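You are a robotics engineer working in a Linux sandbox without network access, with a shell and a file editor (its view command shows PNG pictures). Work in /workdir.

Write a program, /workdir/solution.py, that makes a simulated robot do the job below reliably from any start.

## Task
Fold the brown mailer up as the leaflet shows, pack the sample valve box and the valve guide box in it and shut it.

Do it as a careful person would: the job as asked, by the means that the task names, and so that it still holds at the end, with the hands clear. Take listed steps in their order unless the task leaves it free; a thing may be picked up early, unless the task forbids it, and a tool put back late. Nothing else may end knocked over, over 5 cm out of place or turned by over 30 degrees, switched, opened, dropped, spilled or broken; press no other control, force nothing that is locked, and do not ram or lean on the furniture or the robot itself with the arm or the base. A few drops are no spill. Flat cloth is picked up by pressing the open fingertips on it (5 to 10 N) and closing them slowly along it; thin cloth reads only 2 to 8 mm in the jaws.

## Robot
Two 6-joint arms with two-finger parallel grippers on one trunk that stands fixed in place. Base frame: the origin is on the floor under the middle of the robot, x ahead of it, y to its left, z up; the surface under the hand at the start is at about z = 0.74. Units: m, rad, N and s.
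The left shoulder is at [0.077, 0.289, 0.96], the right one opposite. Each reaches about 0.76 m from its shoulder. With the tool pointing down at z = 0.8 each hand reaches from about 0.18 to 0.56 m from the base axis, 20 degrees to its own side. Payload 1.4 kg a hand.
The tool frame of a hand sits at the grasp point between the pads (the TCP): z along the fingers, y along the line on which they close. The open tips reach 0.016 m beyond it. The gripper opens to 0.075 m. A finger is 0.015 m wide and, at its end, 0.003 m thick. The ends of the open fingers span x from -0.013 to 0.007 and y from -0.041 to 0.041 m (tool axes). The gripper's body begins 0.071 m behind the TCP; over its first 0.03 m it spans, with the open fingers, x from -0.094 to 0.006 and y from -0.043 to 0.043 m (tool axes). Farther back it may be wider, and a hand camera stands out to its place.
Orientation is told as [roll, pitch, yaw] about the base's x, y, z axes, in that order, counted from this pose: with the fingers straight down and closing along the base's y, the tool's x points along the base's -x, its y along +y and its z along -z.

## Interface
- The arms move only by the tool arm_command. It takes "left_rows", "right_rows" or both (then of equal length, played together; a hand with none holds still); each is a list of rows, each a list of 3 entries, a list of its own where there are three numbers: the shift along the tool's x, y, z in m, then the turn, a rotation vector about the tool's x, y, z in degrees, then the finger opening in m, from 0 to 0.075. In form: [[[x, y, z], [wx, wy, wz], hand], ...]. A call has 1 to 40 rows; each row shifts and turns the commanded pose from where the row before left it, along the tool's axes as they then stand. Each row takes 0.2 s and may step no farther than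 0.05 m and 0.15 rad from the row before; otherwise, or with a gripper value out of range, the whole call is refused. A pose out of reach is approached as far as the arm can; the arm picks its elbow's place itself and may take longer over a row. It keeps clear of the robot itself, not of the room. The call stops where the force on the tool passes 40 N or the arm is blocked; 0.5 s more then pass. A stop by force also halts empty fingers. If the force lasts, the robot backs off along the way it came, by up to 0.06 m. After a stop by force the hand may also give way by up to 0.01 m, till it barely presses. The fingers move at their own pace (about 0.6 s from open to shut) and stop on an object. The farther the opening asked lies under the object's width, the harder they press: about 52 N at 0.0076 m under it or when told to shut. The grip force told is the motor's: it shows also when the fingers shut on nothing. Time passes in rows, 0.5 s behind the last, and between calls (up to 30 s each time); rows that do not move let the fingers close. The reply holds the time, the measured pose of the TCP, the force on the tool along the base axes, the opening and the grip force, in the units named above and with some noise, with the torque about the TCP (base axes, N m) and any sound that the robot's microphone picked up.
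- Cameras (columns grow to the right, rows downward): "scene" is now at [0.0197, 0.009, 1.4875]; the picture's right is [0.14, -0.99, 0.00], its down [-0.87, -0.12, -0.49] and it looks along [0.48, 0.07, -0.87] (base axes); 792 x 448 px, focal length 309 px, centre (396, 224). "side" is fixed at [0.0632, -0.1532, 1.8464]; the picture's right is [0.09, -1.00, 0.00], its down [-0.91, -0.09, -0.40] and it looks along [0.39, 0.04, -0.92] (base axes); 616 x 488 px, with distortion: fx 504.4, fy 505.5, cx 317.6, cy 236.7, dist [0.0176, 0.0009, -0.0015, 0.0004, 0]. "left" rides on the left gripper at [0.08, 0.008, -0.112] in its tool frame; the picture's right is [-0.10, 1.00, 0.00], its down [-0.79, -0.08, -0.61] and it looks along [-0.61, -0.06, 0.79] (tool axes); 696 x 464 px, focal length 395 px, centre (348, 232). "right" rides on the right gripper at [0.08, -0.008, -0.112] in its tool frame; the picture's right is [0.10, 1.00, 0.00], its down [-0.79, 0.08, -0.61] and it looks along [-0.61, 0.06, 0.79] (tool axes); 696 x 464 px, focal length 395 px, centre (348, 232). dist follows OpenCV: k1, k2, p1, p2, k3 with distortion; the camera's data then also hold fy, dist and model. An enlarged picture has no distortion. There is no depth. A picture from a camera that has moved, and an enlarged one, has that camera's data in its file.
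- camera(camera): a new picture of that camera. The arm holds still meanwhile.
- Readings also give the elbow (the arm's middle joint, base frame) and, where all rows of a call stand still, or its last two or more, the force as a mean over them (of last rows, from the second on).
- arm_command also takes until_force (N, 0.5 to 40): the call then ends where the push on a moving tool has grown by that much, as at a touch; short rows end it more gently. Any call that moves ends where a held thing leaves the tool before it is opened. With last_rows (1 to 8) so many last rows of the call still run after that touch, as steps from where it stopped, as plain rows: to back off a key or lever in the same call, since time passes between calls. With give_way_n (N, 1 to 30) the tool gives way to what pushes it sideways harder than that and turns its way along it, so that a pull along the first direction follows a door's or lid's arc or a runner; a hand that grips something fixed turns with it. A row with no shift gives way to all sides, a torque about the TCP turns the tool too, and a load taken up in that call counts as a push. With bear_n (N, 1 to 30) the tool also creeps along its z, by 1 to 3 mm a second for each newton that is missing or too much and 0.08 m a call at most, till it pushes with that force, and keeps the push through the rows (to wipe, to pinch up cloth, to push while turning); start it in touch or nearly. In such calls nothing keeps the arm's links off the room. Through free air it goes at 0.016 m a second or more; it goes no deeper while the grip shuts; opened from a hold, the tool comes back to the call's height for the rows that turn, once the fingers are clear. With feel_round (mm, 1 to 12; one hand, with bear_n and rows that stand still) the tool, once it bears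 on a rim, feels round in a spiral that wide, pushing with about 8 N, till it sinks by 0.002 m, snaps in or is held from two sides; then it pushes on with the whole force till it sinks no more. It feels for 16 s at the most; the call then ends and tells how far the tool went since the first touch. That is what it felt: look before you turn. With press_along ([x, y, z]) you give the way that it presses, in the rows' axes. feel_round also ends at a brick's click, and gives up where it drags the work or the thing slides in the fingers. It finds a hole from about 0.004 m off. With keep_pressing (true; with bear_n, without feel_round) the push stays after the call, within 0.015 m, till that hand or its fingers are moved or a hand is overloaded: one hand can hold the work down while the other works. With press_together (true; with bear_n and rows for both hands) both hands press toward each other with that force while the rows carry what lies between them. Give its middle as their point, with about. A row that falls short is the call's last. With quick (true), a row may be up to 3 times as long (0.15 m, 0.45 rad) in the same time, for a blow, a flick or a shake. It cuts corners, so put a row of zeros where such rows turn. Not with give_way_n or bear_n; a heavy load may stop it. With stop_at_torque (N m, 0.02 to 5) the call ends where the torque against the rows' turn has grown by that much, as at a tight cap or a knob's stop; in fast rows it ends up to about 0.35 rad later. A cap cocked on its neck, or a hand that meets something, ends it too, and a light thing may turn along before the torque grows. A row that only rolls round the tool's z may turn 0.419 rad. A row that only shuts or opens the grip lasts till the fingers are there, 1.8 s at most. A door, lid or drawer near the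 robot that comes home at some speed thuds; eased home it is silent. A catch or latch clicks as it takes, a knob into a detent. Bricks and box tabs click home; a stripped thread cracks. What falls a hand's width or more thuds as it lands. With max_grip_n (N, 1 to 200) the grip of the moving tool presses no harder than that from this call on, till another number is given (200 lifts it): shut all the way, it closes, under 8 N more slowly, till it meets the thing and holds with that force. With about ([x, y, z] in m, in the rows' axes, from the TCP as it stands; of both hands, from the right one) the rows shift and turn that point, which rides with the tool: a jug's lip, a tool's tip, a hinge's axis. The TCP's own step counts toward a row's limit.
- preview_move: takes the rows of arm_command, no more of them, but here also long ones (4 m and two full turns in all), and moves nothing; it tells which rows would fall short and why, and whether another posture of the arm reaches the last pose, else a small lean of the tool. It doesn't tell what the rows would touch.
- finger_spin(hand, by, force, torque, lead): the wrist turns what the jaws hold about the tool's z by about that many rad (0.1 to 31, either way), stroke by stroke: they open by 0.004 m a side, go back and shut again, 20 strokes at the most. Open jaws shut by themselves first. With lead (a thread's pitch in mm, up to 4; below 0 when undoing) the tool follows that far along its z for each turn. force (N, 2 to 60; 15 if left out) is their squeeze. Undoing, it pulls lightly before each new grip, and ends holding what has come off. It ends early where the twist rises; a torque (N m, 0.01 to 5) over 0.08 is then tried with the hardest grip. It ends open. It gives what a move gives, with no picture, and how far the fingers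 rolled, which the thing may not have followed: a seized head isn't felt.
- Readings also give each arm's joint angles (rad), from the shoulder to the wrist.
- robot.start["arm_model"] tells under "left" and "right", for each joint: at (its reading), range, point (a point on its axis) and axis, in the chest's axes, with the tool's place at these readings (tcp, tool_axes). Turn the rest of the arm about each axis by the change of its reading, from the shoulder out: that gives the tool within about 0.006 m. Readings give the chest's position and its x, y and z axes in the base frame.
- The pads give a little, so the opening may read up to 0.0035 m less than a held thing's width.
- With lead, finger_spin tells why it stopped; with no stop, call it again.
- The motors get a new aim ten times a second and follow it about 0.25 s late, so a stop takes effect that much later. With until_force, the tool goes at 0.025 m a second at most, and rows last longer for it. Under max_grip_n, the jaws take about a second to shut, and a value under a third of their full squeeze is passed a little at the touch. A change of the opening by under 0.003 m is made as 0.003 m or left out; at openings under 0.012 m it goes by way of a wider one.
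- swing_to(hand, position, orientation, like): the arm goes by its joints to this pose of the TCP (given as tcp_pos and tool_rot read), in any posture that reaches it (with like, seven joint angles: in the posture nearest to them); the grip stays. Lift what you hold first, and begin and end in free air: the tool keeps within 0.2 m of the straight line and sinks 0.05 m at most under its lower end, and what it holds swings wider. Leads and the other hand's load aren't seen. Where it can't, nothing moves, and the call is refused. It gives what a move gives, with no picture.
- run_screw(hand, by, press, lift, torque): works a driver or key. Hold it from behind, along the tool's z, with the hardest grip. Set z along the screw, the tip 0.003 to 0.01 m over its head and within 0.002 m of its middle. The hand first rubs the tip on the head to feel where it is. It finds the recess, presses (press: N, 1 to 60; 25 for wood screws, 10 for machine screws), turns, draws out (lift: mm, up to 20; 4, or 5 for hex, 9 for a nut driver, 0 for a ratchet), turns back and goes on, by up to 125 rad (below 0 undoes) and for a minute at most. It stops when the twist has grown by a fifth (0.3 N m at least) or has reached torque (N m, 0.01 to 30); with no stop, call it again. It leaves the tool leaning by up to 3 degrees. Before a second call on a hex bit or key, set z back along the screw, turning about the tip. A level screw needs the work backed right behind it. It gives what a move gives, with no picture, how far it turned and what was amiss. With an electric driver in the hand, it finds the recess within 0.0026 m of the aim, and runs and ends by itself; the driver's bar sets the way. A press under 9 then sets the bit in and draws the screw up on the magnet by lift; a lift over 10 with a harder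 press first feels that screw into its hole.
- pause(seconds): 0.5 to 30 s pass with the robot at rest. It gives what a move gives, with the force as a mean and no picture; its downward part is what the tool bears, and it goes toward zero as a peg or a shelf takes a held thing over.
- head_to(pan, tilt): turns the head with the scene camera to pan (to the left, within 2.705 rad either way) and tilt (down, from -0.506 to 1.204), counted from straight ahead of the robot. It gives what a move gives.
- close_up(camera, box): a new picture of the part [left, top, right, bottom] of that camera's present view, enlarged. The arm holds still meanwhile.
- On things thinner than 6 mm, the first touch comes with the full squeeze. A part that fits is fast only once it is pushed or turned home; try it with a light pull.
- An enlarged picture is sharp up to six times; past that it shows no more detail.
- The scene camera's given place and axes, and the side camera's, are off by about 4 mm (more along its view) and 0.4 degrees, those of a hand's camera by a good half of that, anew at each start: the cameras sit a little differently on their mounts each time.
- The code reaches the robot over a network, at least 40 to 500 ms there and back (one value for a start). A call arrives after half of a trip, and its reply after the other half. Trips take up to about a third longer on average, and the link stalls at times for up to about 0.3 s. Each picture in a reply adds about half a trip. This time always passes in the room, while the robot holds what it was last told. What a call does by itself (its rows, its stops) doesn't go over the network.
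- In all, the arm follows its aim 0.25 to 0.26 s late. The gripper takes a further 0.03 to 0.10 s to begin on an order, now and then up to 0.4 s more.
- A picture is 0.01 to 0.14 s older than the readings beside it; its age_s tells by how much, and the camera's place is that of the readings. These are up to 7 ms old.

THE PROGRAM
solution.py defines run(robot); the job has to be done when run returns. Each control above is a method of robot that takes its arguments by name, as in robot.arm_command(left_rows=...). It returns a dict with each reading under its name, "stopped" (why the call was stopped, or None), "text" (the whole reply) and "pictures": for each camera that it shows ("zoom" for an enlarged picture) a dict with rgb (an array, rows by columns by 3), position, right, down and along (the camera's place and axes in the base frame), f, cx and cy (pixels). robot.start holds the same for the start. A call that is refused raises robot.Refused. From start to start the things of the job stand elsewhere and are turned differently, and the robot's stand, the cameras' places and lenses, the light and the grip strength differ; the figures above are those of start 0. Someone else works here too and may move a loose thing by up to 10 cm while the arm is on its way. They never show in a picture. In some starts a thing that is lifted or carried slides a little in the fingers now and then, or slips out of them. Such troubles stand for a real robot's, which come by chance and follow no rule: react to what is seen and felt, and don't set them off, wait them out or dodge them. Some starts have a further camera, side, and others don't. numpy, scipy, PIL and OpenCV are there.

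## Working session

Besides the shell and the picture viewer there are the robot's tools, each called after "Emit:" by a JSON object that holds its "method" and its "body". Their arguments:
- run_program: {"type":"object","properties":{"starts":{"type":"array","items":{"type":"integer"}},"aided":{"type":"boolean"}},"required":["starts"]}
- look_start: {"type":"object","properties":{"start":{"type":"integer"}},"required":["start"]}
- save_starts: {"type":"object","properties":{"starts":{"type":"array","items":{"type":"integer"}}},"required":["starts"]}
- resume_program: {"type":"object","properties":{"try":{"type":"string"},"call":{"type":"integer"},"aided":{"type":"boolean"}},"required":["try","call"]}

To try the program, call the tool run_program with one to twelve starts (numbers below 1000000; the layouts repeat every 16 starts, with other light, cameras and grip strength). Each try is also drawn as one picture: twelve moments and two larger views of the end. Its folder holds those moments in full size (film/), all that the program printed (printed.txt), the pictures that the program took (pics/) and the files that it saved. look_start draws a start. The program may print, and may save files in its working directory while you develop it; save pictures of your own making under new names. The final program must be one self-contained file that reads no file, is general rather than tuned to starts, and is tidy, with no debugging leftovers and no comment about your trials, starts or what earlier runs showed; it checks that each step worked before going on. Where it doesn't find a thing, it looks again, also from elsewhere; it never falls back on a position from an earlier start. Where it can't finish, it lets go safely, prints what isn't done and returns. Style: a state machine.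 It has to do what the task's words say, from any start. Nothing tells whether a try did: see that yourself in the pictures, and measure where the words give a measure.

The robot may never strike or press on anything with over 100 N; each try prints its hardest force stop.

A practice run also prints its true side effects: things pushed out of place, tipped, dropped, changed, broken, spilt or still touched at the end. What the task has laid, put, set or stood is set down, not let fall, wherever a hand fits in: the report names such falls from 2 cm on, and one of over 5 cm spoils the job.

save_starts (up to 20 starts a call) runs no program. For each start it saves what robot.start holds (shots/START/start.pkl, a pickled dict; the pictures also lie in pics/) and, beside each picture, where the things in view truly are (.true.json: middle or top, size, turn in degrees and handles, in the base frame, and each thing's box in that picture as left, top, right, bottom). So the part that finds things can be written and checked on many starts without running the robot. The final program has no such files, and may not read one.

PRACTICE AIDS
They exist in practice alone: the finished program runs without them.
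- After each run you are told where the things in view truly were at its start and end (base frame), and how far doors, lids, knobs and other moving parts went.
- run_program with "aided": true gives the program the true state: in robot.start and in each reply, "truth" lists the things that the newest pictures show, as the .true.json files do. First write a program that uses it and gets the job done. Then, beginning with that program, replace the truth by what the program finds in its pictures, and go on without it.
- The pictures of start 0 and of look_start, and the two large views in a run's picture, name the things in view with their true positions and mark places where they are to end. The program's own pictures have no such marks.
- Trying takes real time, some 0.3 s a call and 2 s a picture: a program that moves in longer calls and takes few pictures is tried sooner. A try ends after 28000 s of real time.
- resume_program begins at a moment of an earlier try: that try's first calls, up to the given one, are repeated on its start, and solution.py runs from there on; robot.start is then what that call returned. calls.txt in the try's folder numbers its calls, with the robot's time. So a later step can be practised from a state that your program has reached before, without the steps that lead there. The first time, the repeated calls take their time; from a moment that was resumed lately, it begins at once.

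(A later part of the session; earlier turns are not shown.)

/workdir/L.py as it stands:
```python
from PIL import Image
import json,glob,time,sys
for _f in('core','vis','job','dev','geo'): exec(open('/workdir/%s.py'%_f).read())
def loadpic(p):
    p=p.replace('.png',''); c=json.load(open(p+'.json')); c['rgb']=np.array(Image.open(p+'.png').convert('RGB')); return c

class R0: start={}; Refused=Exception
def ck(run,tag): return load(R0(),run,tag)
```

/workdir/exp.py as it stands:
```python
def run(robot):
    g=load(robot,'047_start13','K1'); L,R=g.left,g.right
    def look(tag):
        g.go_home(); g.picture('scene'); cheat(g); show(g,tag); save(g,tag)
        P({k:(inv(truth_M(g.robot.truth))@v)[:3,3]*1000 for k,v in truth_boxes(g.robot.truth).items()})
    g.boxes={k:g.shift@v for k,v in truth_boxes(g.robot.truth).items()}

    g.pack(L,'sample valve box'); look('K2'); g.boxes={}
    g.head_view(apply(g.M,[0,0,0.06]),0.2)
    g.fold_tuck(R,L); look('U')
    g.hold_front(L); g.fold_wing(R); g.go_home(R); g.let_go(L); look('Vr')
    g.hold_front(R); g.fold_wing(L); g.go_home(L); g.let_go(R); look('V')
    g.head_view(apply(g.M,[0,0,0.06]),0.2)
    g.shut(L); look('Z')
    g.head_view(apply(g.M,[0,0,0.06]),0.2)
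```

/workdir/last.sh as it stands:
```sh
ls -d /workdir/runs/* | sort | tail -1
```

View /tmp/a.png

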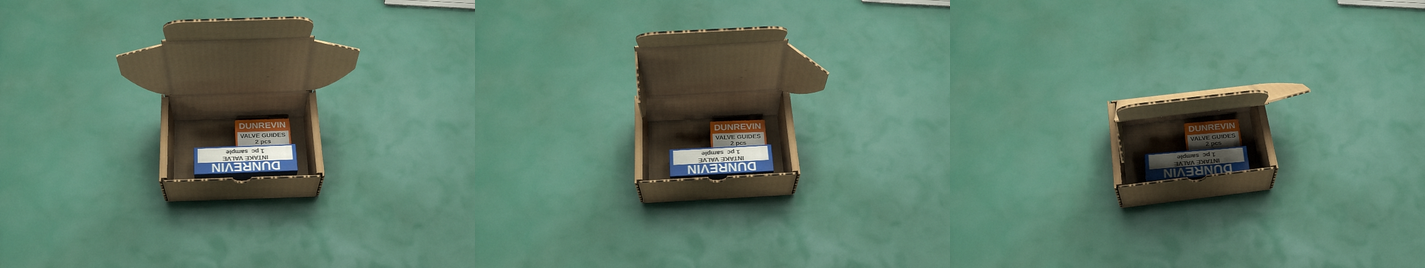

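```bash
cd /workdir; python3 lv.py - "r(-100,-700,400)" 356 357 358 359 374 375; python3 lv.py - 355 360 | sed 's/lBE.*//' | cut -c1-150
```

```text
356 {('l', 'tip', 'L'): -1, ('l', 'tip', 'lW'): -1, ('l', 'finger', 'L'): -1, ('l', 'finger', 'lW'): -1, ('l', 'body', 'lW'): 2}
357 {('l', 'tip', 'L'): -3, ('l', 'tip', 'lW'): -3, ('l', 'finger', 'L'): -1, ('l', 'finger', 'lW'): -4, ('l', 'body', 'lW'): 2, ('r', 'tip', 'T'): 0}
358 {('l', 'tip', 'L'): -3, ('l', 'tip', 'lW'): -3, ('l', 'finger', 'L'): -1, ('l', 'finger', 'lW'): -4, ('l', 'body', 'lW'): 1, ('r', 'tip', 'T'): -2, ('r', 'finger', 'T'): 2}
359 {('l', 'tip', 'L'): -1, ('l', 'tip', 'lW'): -1, ('l', 'finger', 'L'): -1, ('l', 'finger', 'lW'): -1, ('l', 'body', 'lW'): 1, ('r', 'tip', 'L'): 2, ('r', 'tip', 'T'): 1, ('r', 'finger', 'L'): 2, ('r', 'finger', 'T'): -2, ('r', 'body', 'T'): -1}
374 {('l', 'tip', 'F'): -4, ('l', 'finger', 'F'): -4, ('l', 'finger', 'lT'): 2, ('l', 'finger', 'lI'): 2, ('r', 'tip', 'rW'): -2, ('r', 'finger', 'rW'): 0}
375 {('l', 'tip', 'F'): -3, ('l', 'finger', 'F'): -5, ('l', 'finger', 'lT'): 2, ('l', 'finger', 'lI'): 2, ('r', 'tip', 'L'): -1, ('r', 'tip', 'rW'): -4, ('r', 'finger', 'rW'): -5}
355 l[-63  60 126] e[ 1  1 -1] F[-2 -1  1] w2 B=89 F=89 T=17 
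356 l[-63  60 126] e[ 1  1 -1] F[ 0 -1  1] w2 r[ 21  66 270] e[-1  2  2] F[ 1 -3 -1] w0 B=89 F=89 T=17 
357 l[-63  59 126] e[ 1  0 -1] F[-3 -1  2] w2 r[ 24  33 211] e[ 2 -4 -1] F[-2  4  3] w0 B=90 F=89 T=36 
358 l[-63  58 126] e[ 1  0 -1] F[-2 -2  2] w2 r[ 21  44 192] e[-1 25 12] F[-1  4  5] w0 B=90 F=89 T=36 
359 l[-63  59 126] e[ 1  1 -1] F[1 1 0] w2 r[ 20  71 161] e[-1 30 22] F[ 0 -1  7] w0 B=90 F=89 T=32 
360 l[-63  59 126] e[ 1  1 -1] F[1 1 1] w2 r[ 20  72 161] e[-1 30 22] F[ 2 -3  7] w0 B=90 F=89 T=32 
```

View /tmp/a.png

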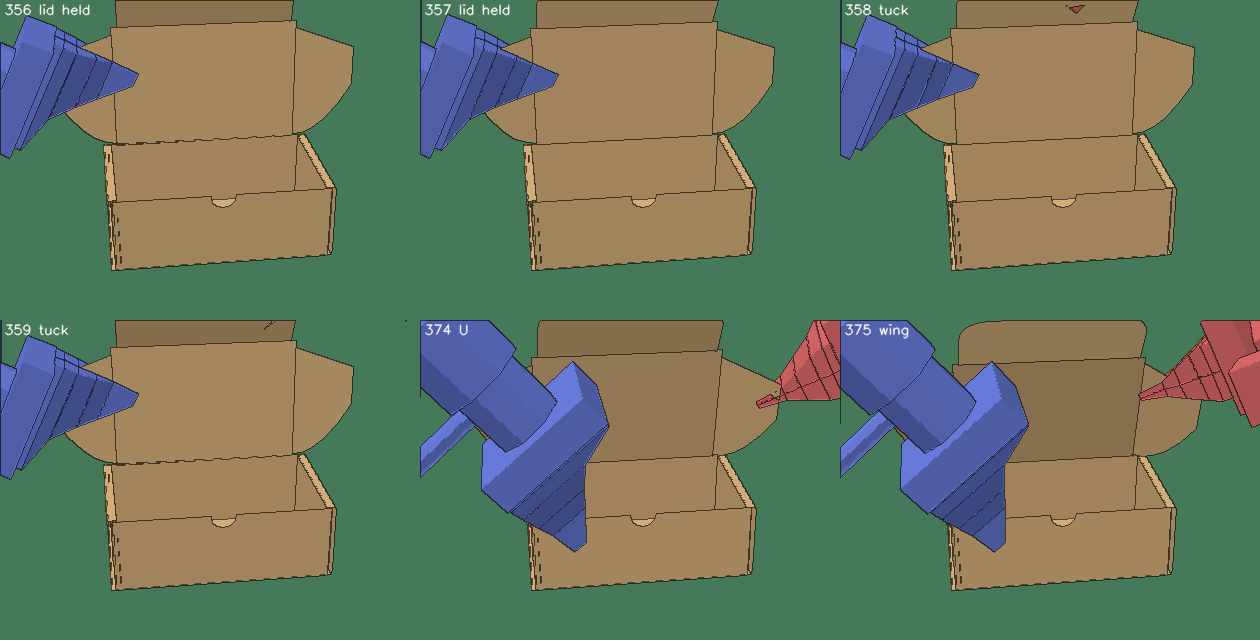

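```bash
cd /workdir; wc -l core.py vis.py job.py dev.py exp.py exp1.py tail.py mk.sh; cat mk.sh; cat core.py
```

```text
  462 core.py
  115 vis.py
  459 job.py
   63 dev.py
   15 exp.py
   23 exp1.py
    5 tail.py
    1 mk.sh
 1143 total
cd /workdir; cat core.py vis.py job.py dev.py ${1:-exp.py} tail.py > solution.py; python3 -c "import ast;ast.parse(open('solution.py').read())"
import itertools
import re
from collections import namedtuple

import cv2
import numpy as np
from scipy.optimize import least_squares
from scipy.spatial.transform import Rotation

inv = np.linalg.inv
norm = np.linalg.norm
rad = np.radians

# ---------------------------------------------------------------- geometry


def unit(v):
    v = np.array(v, float)
    return v / norm(v)


def pose(p, R=np.eye(3)):
    T = np.eye(4)
    T[:3, :3], T[:3, 3] = R, p
    return T


def turn(v):
    """Rotation matrix of a rotation vector."""
    return cv2.Rodrigues(np.array(v, float))[0]


def turn_of(R):
    return Rotation.from_matrix(R).as_rotvec()


def Rx(a):
    c, s = np.cos(a), np.sin(a)
    return np.array([[1, 0, 0], [0, c, -s], [0, s, c]])


def Ry(a):
    c, s = np.cos(a), np.sin(a)
    return np.array([[c, 0, s], [0, 1, 0], [-s, 0, c]])


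def Rz(a):
    c, s = np.cos(a), np.sin(a)
    return np.array([[c, -s, 0], [s, c, 0], [0, 0, 1]])


def twist(x):
    return pose(x[:3], turn(x[3:]))


def twist_of(T):
    return np.r_[T[:3, 3], turn_of(T[:3, :3])]


def apply(T, X):
    return np.asarray(X) @ T[:3, :3].T + T[:3, 3]


def between(A, B, u):
    return pose(A[:3, 3] + (B[:3, 3] - A[:3, 3]) * u, A[:3, :3] @ turn(turn_of(A[:3, :3].T @ B[:3, :3]) * u))


def stride(A, B, length, angle):
    """How many steps of this length or angle lie between two poses."""
    step = twist_of(inv(A) @ B)
    return max(norm(step[:3]) / length, norm(step[3:]) / angle)


def on_table(x):
    return pose([x[0], x[1], TABLE], Rz(x[2]))


def flat_of(M):
    return np.array([M[0, 3], M[1, 3], np.arctan2(M[1, 0], M[0, 0])])


# ---------------------------------------------------------------- the arms

TABLE = 0.74
SIDE = {'left': 1.0, 'right': -1.0}
DOWN = np.diag([-1.0, 1.0, -1.0])
LIMITS = np.array([[-2.583, -1.536, 0.035, -1.536, 0.035, -2.059], [3.019, 2.059, 3.054, 1.536, 3.107, 2.059]])
UPPER, FORE, FORE_BEND, WRIST = 0.264, np.hypot(0.245, 0.06), np.arctan2(0.06, 0.245), 0.074
HAND = np.array([0.044, 0.0, 0.1663])
TIP = 0.015
FLEX = np.array([0, 0.7, 1.8, 6.2, 4.7, 0]) / 1000      # rad for each N m of weight
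PLAY = np.array([2.7, 0.8, 0.3, 0.6, 1.2, 0.7]) / 1000  # backlash, rad
LAG = np.array([4.3, 13.3, 9.0, 10.5, 9.5, 8.0]) / 1000  # how far friction holds a joint behind its aim
STIFF = np.array([75, 75, 75, 10, 10, 10])              # N m for each rad between a joint and its aim


def links(s, q):
    """Joint places, the two axes across the wrist, and the tool pose of the arm on side s."""
    R = Rz(-s * q[0])
    p0 = np.array([0.06, 0.3 * s, 0.96])
    p1 = p0 + R @ [0.02, 0, 0]
    R = R @ Ry(q[1])
    p2 = p1 + R @ [0, 0, UPPER]
    R = R @ Ry(q[2] - np.pi / 2)
    p3 = p2 + R @ [0.245, 0, 0.06]
    R = R @ Ry(q[3] - np.pi / 2)
    p4 = p3 - R[:, 2] * WRIST
    tool = R @ Rx(s * (q[4] - np.pi / 2)) @ Rz(s * q[5]) @ DOWN
    return [p0, p1, p2, p3, p4], R, pose(p4 + tool @ HAND, tool)


def forward(s, q):
    return links(s, q)[2]


def inverse(s, T):
    """Joint angles for a tool pose; None where it is too far."""
    W = T[:3, 3] - T[:3, :3] @ HAND - [0.06, 0.3 * s, 0.96]
    heading = np.arctan2(W[1], W[0])
    R = Rz(-heading) @ T[:3, :3] @ DOWN
    a, b, c = np.arctan2(R[0, 2], R[2, 2]), -np.arcsin(np.clip(R[1, 2], -1, 1)), np.arctan2(R[1, 0], R[1, 1])
    r, z = np.hypot(W[0], W[1]) - 0.02 + WRIST * np.sin(a), W[2] + WRIST * np.cos(a)
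    cos = (r * r + z * z - UPPER ** 2 - FORE ** 2) / (2 * UPPER * FORE)
    if abs(cos) > 1:
        return None
    bend = np.arccos(cos)
    q2 = np.arctan2(r, z) - np.arctan2(FORE * np.sin(bend), UPPER + FORE * cos)
    q3 = bend + FORE_BEND
    return np.array([-s * heading, q2, q3, (a - q2 - q3) % (2 * np.pi) - np.pi, np.pi / 2 + s * b, s * c])


def slack(q):
    return -1.0 if q is None else min((q - LIMITS[0]).min(), (LIMITS[1] - q).min())


def sag(s, q):
    """How far the arm's weight bends each joint beyond its motor."""
    p, R, T = links(s, q)
    centres = np.array([(p[1] + p[2]) / 2, (p[2] + p[3]) / 2, (p[3] + p[4]) / 2, p[4] + T[:3, 2] * 0.02,
                        p[4] + T[:3, :3] @ [0.005, 0, 0.075]])
    weights = np.array([1.3, 1.0, 0.45, 0.4, 0.7]) * 9.81
    torque = np.zeros(6)
    for j, axis in zip(range(1, 5), (R[:, 1], R[:, 1], R[:, 1], s * R[:, 0])):
        lever = weights[j - 1:] @ (centres[j - 1:] - p[j])
        torque[j] = lever[0] * axis[1] - lever[1] * axis[0]
    return FLEX * torque


def yielding(s, q, wrench):
    """How far beyond q the motors must aim for the tool to push with this force and torque."""
    p, R, T = links(s, q)
    axes = np.array([[0, 0, -s], R[:, 1], R[:, 1], R[:, 1], s * R[:, 0], -s * T[:3, 2]])
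    return np.sum(axes * (np.cross(T[:3, 3] - np.array(p + p[-1:]), wrench[:3]) + wrench[3:]), axis=1) / STIFF


def told_pose(reply, name):
    return pose(reply[name + '_tcp_pos'], Rotation.from_euler('xyz', reply[name + '_tool_rot']).as_matrix() @ DOWN)


class Stuck(Exception):
    """A step cannot be done."""


# A place on a hand's way: tool pose, opening, the force it exerts, and the spot (x, y) of the fingertip that does.
Go = namedtuple('Go', 'pose grip force spot', defaults=(None, (0, 0, 0), (0, 0)))


class Arm:
    """One arm: its errors (joint offsets, stand, camera mount), what it was told and where it is."""
    SPREAD = np.array([0.035] * 6 + [0.01, 0.006, 0.005, 0.008, 0.012, 0.001] + [0.002] * 3 + [0.004] * 3)

    def __init__(self, name, reply):
        self.name, self.s = name, SIDE[name]
        self.errors = np.zeros(18)
        self.way = np.zeros(6)
        self.cargo = np.zeros((0, 5))
        self.read(reply)
        self.lose(reply)
        self.grip = min(0.075, self.width)
        right, down, along = [-0.0974 * self.s, 0.9952, 0], [-0.7871, -0.077 * self.s, -0.612], [-0.6091, -0.0597 * self.s, 0.7908]
        self.mount = pose([0.0795, 0.0077 * self.s, -0.1129], Rotation.from_matrix(np.column_stack([right, down, along])).as_matrix())

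    def read(self, reply):
        self.q = inverse(self.s, told_pose(reply, self.name))
        self.force = np.array(reply[self.name + '_wrist_force'])
        self.width = reply[self.name + '_grip_width']

    def lose(self, reply):
        """The commanded pose is no longer known: take the measured one for it."""
        self.told, self.aim, self.lost = told_pose(reply, self.name), self.q.copy(), True
        self.lead, self.wrench = np.zeros(6), np.zeros(6)

    def home(self):
        """A pose beside the work, out of the head camera's view of it."""
        return pose([0.27, 0.50 * self.s, 0.98], Rz(0.7 * self.s) @ DOWN)

    def stand(self, e):
        foot = np.array([0.06, 0.3 * self.s, 0.96])
        R = turn(e[9:12])
        return pose(foot + e[6:9] - R @ foot, R)

    def tool_at(self, q, way, e=None):
        e = self.errors if e is None else e
        return self.stand(e) @ forward(self.s, q + e[:6] + sag(self.s, q) - PLAY * way)

    def camera_at(self, q, way, e=None):
        e = self.errors if e is None else e
        return self.tool_at(q, way, e) @ self.mount @ twist(e[12:])

    def tool(self):
        """Where the tool truly is."""
        return self.tool_at(self.q, self.way)

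    def goal(self):
        """Where the tool was last sent."""
        return self.tool_at(self.aim, np.zeros(6))

    def joints_for(self, T):
        q = inverse(self.s, inv(self.stand(self.errors)) @ T)
        if q is None:
            return None
        q = q - self.errors[:6]
        return q - sag(self.s, q)

    def order(self, q, grip, wrench):
        """The pose to command for joint angles q, aimed ahead by what friction and the push take."""
        step = q - self.aim
        self.way = np.clip(self.way + step / 0.004, -1, 1)
        self.lead = np.clip(self.lead + 3 * step, -LAG, LAG) if abs(step).max() > 1e-6 else self.lead
        self.aim, self.wrench = q, wrench
        q = q + self.lead + PLAY * self.way + yielding(self.s, q, wrench)
        return forward(self.s, np.clip(q, LIMITS[0] + 0.012, LIMITS[1] - 0.012)), grip

    def rows(self, T, grip, parts):
        """Rows that lead the commanded pose to T."""
        rows = []
        for left in range(parts, 0, -1):
            U = between(self.told, T, 1 / left)
            step = twist_of(inv(self.told) @ U)
            self.told, self.grip = U, self.grip + (grip - self.grip) / left
            rows.append([step[:3].tolist(), np.degrees(step[3:]).tolist(), float(np.clip(self.grip, 0, 0.075))])
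        return rows


# Balls round the hand, in tool axes: centre, radius, and which finger carries it.
BALLS = np.array([[0, 0, 6, 11, 1], [0, 0, 6, 11, -1], [-12, 3, -17, 22, 1], [-12, -3, -17, 22, -1],
                  [-28, 8, -45, 36, 1], [-28, -8, -45, 36, -1], [-18, 22, -77, 34, 0], [-18, -22, -77, 34, 0],
                  [-70, 22, -75, 36, 0], [-70, -22, -75, 36, 0], [-44, 0, -120, 34, 0], [-44, 0, -166, 44, 0],
                  [40, 0, -125, 16, 0], [90, 0, -120, 28, 0]]) / [1000, 1000, 1000, 1000, 1]
STAND = [(pose([0, 0, 0.885]), [0.17, 0.44, 0.03]), (pose([-0.05, 0, 1.2]), [0.1, 0.08, 0.45])]
LEAFLET = (pose([0.68, -0.48, 0.9], Rz(-0.22)), [0.15, 0.36, 0.25])
BENCH = (pose([0.6, 0, TABLE - 0.1]), [0.6, 1.0, 0.1])


def balls(arm, q, grip):
    """Centres and radii of balls that cover the hand, what it carries, and the forearm."""
    p, R, T = links(arm.s, q + arm.errors[:6])
    parts = np.vstack([BALLS, arm.cargo])
    hand = apply(T, parts[:, :3] + np.outer(parts[:, 4], [0, grip / 2, 0]))
    motor = [p[4] + R[:, 0] * 0.066, (p[3] + p[4]) / 2 + R[:, 0] * 0.055]
    fore = [p[3] + (p[2] - p[3]) * u for u in (0, 0.25, 0.5, 0.75, 1)]
    return apply(arm.stand(arm.errors), np.vstack([hand, motor, fore])), np.r_[parts[:, 3], 0.042, 0.038, [0.05] * 5]


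def gap(centres, radii, blocks):
    """The least distance between balls and blocks (pose, half size)."""
    return min((norm(np.maximum(abs((centres - T[:3, 3]) @ T[:3, :3]) - half, 0), axis=1) - radii).min() for T, half in blocks)


def aimed(point, z, y, touch=(0, 0)):
    """The tool pose with fingers along z, closing along y, whose tip has its spot touch (x, y) at point."""
    z = unit(z)
    x = unit(np.cross(y, z))
    R = np.column_stack([x, np.cross(z, x), z])
    return pose(np.asarray(point) - R @ [touch[0], touch[1], TIP], R)


def leaning(degrees, towards):
    """The direction that is turned from straight down by so much towards a level direction."""
    return np.r_[unit(towards[:2]) * np.sin(rad(degrees)), -np.cos(rad(degrees))]


def raised(T, by):
    return pose([0, 0, by]) @ T


def backed(T, by):
    return T @ pose([0, 0, -by])


class Rig:
    """Both arms, and ways through free air."""

    def __init__(self, robot):
        self.robot = robot
        self.arms = {name: Arm(name, robot.start) for name in SIDE}
        self.left, self.right = self.arms['left'], self.arms['right']
        self.reply = robot.start
        self.leaflet = LEAFLET
        self.clicks = 0

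    def other(self, arm):
        return self.right if arm is self.left else self.left

    def obstacles(self):
        return []

    def take(self, reply):
        for arm in self.arms.values():
            arm.read(reply)
        self.reply = reply
        self.clicks += str(reply.get('heard', '')).count('click')
        return reply

    def follow(self, paths, rest=0, **options):
        """paths: for each arm equally many (joint angles, opening, wrench), one for each row."""
        marks = list(zip(*(p + p[-1:] * rest for p in paths.values())))
        rows, origin = {a: [] for a in paths}, []
        for index, mark in enumerate(marks):
            orders = {a: a.order(*m) for a, m in zip(paths, mark)}
            parts = 1 + int(max(stride(a.told, T, 0.045, 0.14) for a, (T, _) in orders.items()))
            origin += [index] * parts
            for a, (T, grip) in orders.items():
                rows[a] += a.rows(T, grip, parts)
        for k in range(0, len(origin), 40):
            reply = self.take(self.robot.arm_command(**{a.name + '_rows': r[k:k + 40] for a, r in rows.items()}, **options))
            trouble = reply['stopped'] or next((v for k, v in reply.items() if 'out of reach' in k), None)
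            if trouble:
                row = re.search(r'row (\d+)', trouble)
                row = min(k + int(row.group(1)), len(origin)) - 1 if row else k
                holds = {a: (a.aim, a.grip, a.wrench) for a in self.arms.values() if a not in rows and a.wrench.any()}
                for arm in self.arms.values() if reply['stopped'] else rows:
                    arm.lose(reply)
                for arm in rows:
                    arm.grip = rows[arm][row][2]
                if 'left the tool' not in trouble or any(len(a.cargo) for a in rows):
                    raise Stuck('a move was cut short: %s' % trouble)
                ahead = marks[min(origin[row] + 1, len(marks) - 1):]
                paths = {a: list(path) for a, path in zip(paths, zip(*ahead))}
                return self.follow({**paths, **{a: [hold] * len(ahead) for a, hold in holds.items()}}, **options)

    def move(self, plans, speed=0.1, rest=0, **options):
        """plans: for each arm a list of poses or Go; the lists are played together, leg by leg, each at its speed."""
        at = {a: (a.goal(), a.grip, a.wrench) for a in plans}
        paths = {a: [] for a in plans}
        for k in range(max(len(p) for p in plans.values())):
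            to = {}
            for a, p in plans.items():
                go = p[min(k, len(p) - 1)]
                go = go if isinstance(go, Go) else Go(go)
                torque = np.cross(go.pose[:3, :3] @ [*go.spot, TIP], go.force)
                to[a] = (go.pose, at[a][1] if go.grip is None else go.grip, np.r_[go.force, torque])
            v = speed[min(k, len(speed) - 1)] if isinstance(speed, list) else speed
            count = 1 + int(max(max(stride(at[a][0], to[a][0], 0.2 * v, min(0.11, 1.2 * v)), norm(to[a][2] - at[a][2]) / 6) for a in plans))
            for a in plans:
                for u in np.arange(1, count + 1) / count:
                    q = a.joints_for(between(at[a][0], to[a][0], u))
                    if slack(q) < 0.015:
                        raise Stuck('the %s arm does not reach' % a.name)
                    paths[a].append((q, *(was + (now - was) * u for was, now in zip(at[a][1:], to[a][1:]))))
            at = to
        self.follow(paths, rest, **options)

    def settle(self, arms, within=0.0012, tries=3):
        """Nudge free arms until they are where they were sent."""
        for _ in range(tries):
            astray = [a for a in arms if stride(a.tool(), a.goal(), within, 12 * within) > 1]
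            if not astray:
                break
            for a in astray:
                miss = a.aim + PLAY * a.way - a.q
                big = abs(miss) > 0.0015
                same = np.sign(miss) == np.sign(a.lead)
                more = np.clip(a.lead + miss, -2.5 * LAG, 2.5 * LAG)
                a.lead = np.where(big, np.where(same, more, 0.9 * LAG * np.sign(miss)), a.lead)
                a.way = np.where(big, np.clip(a.way + miss / 0.004, -1, 1), a.way)
            self.follow({a: [(a.aim, a.grip, a.wrench)] for a in astray})

    def room(self, arm, q, grip, blocks, others):
        """How much room the arm has at these joint angles."""
        centres, radii = balls(arm, q, grip)
        apart = (norm(centres[:, None] - others[0], axis=2) - radii[:, None] - others[1]).min()
        return min(gap(centres, radii, blocks), apart - 0.01, gap(centres[:-1], radii[:-1], STAND))

    def way_to(self, arm, T, grip):
        """Joint angles, row by row, on a clear way to T; None if there is none."""
        end = arm.joints_for(T)
        if slack(end) < 0.02:
            return None
        other = self.other(arm)
        others, blocks = balls(other, other.q, other.width), [BENCH, self.leaflet] + self.obstacles()
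        wide = max(grip, arm.grip)
        needs = [min(0.02, self.room(arm, q, wide, blocks, others) - 0.002) for q in (arm.aim, end)]
        ends = arm.goal()[:3, 3], T[:3, 3]

        def leg(a, b):
            count = int(np.ceil(max(abs(b - a).max() / 0.1, 1)))
            while True:
                path = [a + (b - a) * u for u in np.linspace(0, 1, count + 1)]
                tools = [forward(arm.s, q) for q in path]
                steps = np.array([twist_of(inv(A) @ B) for A, B in zip(tools, tools[1:])])
                if norm(steps[:, :3], axis=1).max() < 0.03 and norm(steps[:, 3:], axis=1).max() < 0.105:
                    break
                count += 1 + count // 4
            for q, tool in zip(path[1:], tools[1:]):
                need = min(n + 0.2 * max(0, norm(tool[:3, 3] - p) - 0.04) for n, p in zip(needs, ends))
                if self.room(arm, q, wide, blocks, others) < min(0.02, need):
                    return None
            return path[1:]

        def escapes(U):
            near = [raised(U, 0.07), backed(U, 0.08), raised(U, 0.15), raised(backed(U, 0.08), 0.08)]
            near += [pose(Rz(a) @ [0.06, 0, 0.04]) @ U for a in np.arange(4) * np.pi / 2]
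            return [q for q in map(arm.joints_for, near) if slack(q) > 0.02]

        # Two trees of clear legs grow from the ends until one can be joined to the other.
        trees, chance = [[[arm.aim]], [[end]]], np.random.default_rng(0)
        tries = [escapes(arm.goal()), escapes(T)]
        direct = leg(arm.aim, end)
        for count in range(0 if direct else 600):
            k = count % 2
            if tries[k]:
                branch, q = trees[k][0], tries[k].pop(0)
            else:
                branch = trees[k][chance.integers(len(trees[k]))]
                pull = arm.joints_for(arm.home()) - branch[-1]
                q = branch[-1] + pull * chance.uniform(0, 1) ** 3 + chance.normal(0, chance.uniform(0.04, 0.3), 6)
            twig = slack(q) > 0.02 and leg(branch[-1], q)
            if twig:
                trees[k].append(branch + twig)
                for facing in sorted(trees[1 - k], key=lambda b: norm(b[-1] - q))[:2]:
                    out, back = (trees[k][-1], facing) if k == 0 else (facing, trees[k][-1])
                    bridge = leg(out[-1], back[-1])
                    if bridge:
                        return out[1:] + bridge + back[-2::-1]
        return direct

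    def travel(self, arm, T, grip=None):
        """Go to T through free air."""
        grip = arm.grip if grip is None else grip
        path = self.way_to(arm, T, grip)
        if path is None:
            raise Stuck('the %s arm finds no clear way' % arm.name)
        self.follow({arm: [(q, grip, np.zeros(6)) for q in path]})
        if arm.lost:
            self.retell(arm)

    def retell(self, arm):
        """Tell the robot the arm's pose afresh, so that rows count from a known place."""
        told = forward(arm.s, arm.aim)
        rot = Rotation.from_matrix(told[:3, :3] @ DOWN).as_euler('xyz')
        self.take(self.robot.swing_to(hand=arm.name, position=told[:3, 3].tolist(), orientation=rot.tolist(),
                                      like=[*arm.aim[:2], 0.0, *arm.aim[2:]]))
        arm.told, arm.lead, arm.lost = told, np.zeros(6), False

    def go_home(self, *arms):
        for arm in arms or (self.left, self.right):
            if norm(twist_of(inv(arm.goal()) @ arm.home())) > 0.05:
                self.travel(arm, arm.home())

    def picture(self, name):
        return self.robot.camera(camera=name)['pictures'][name]
```

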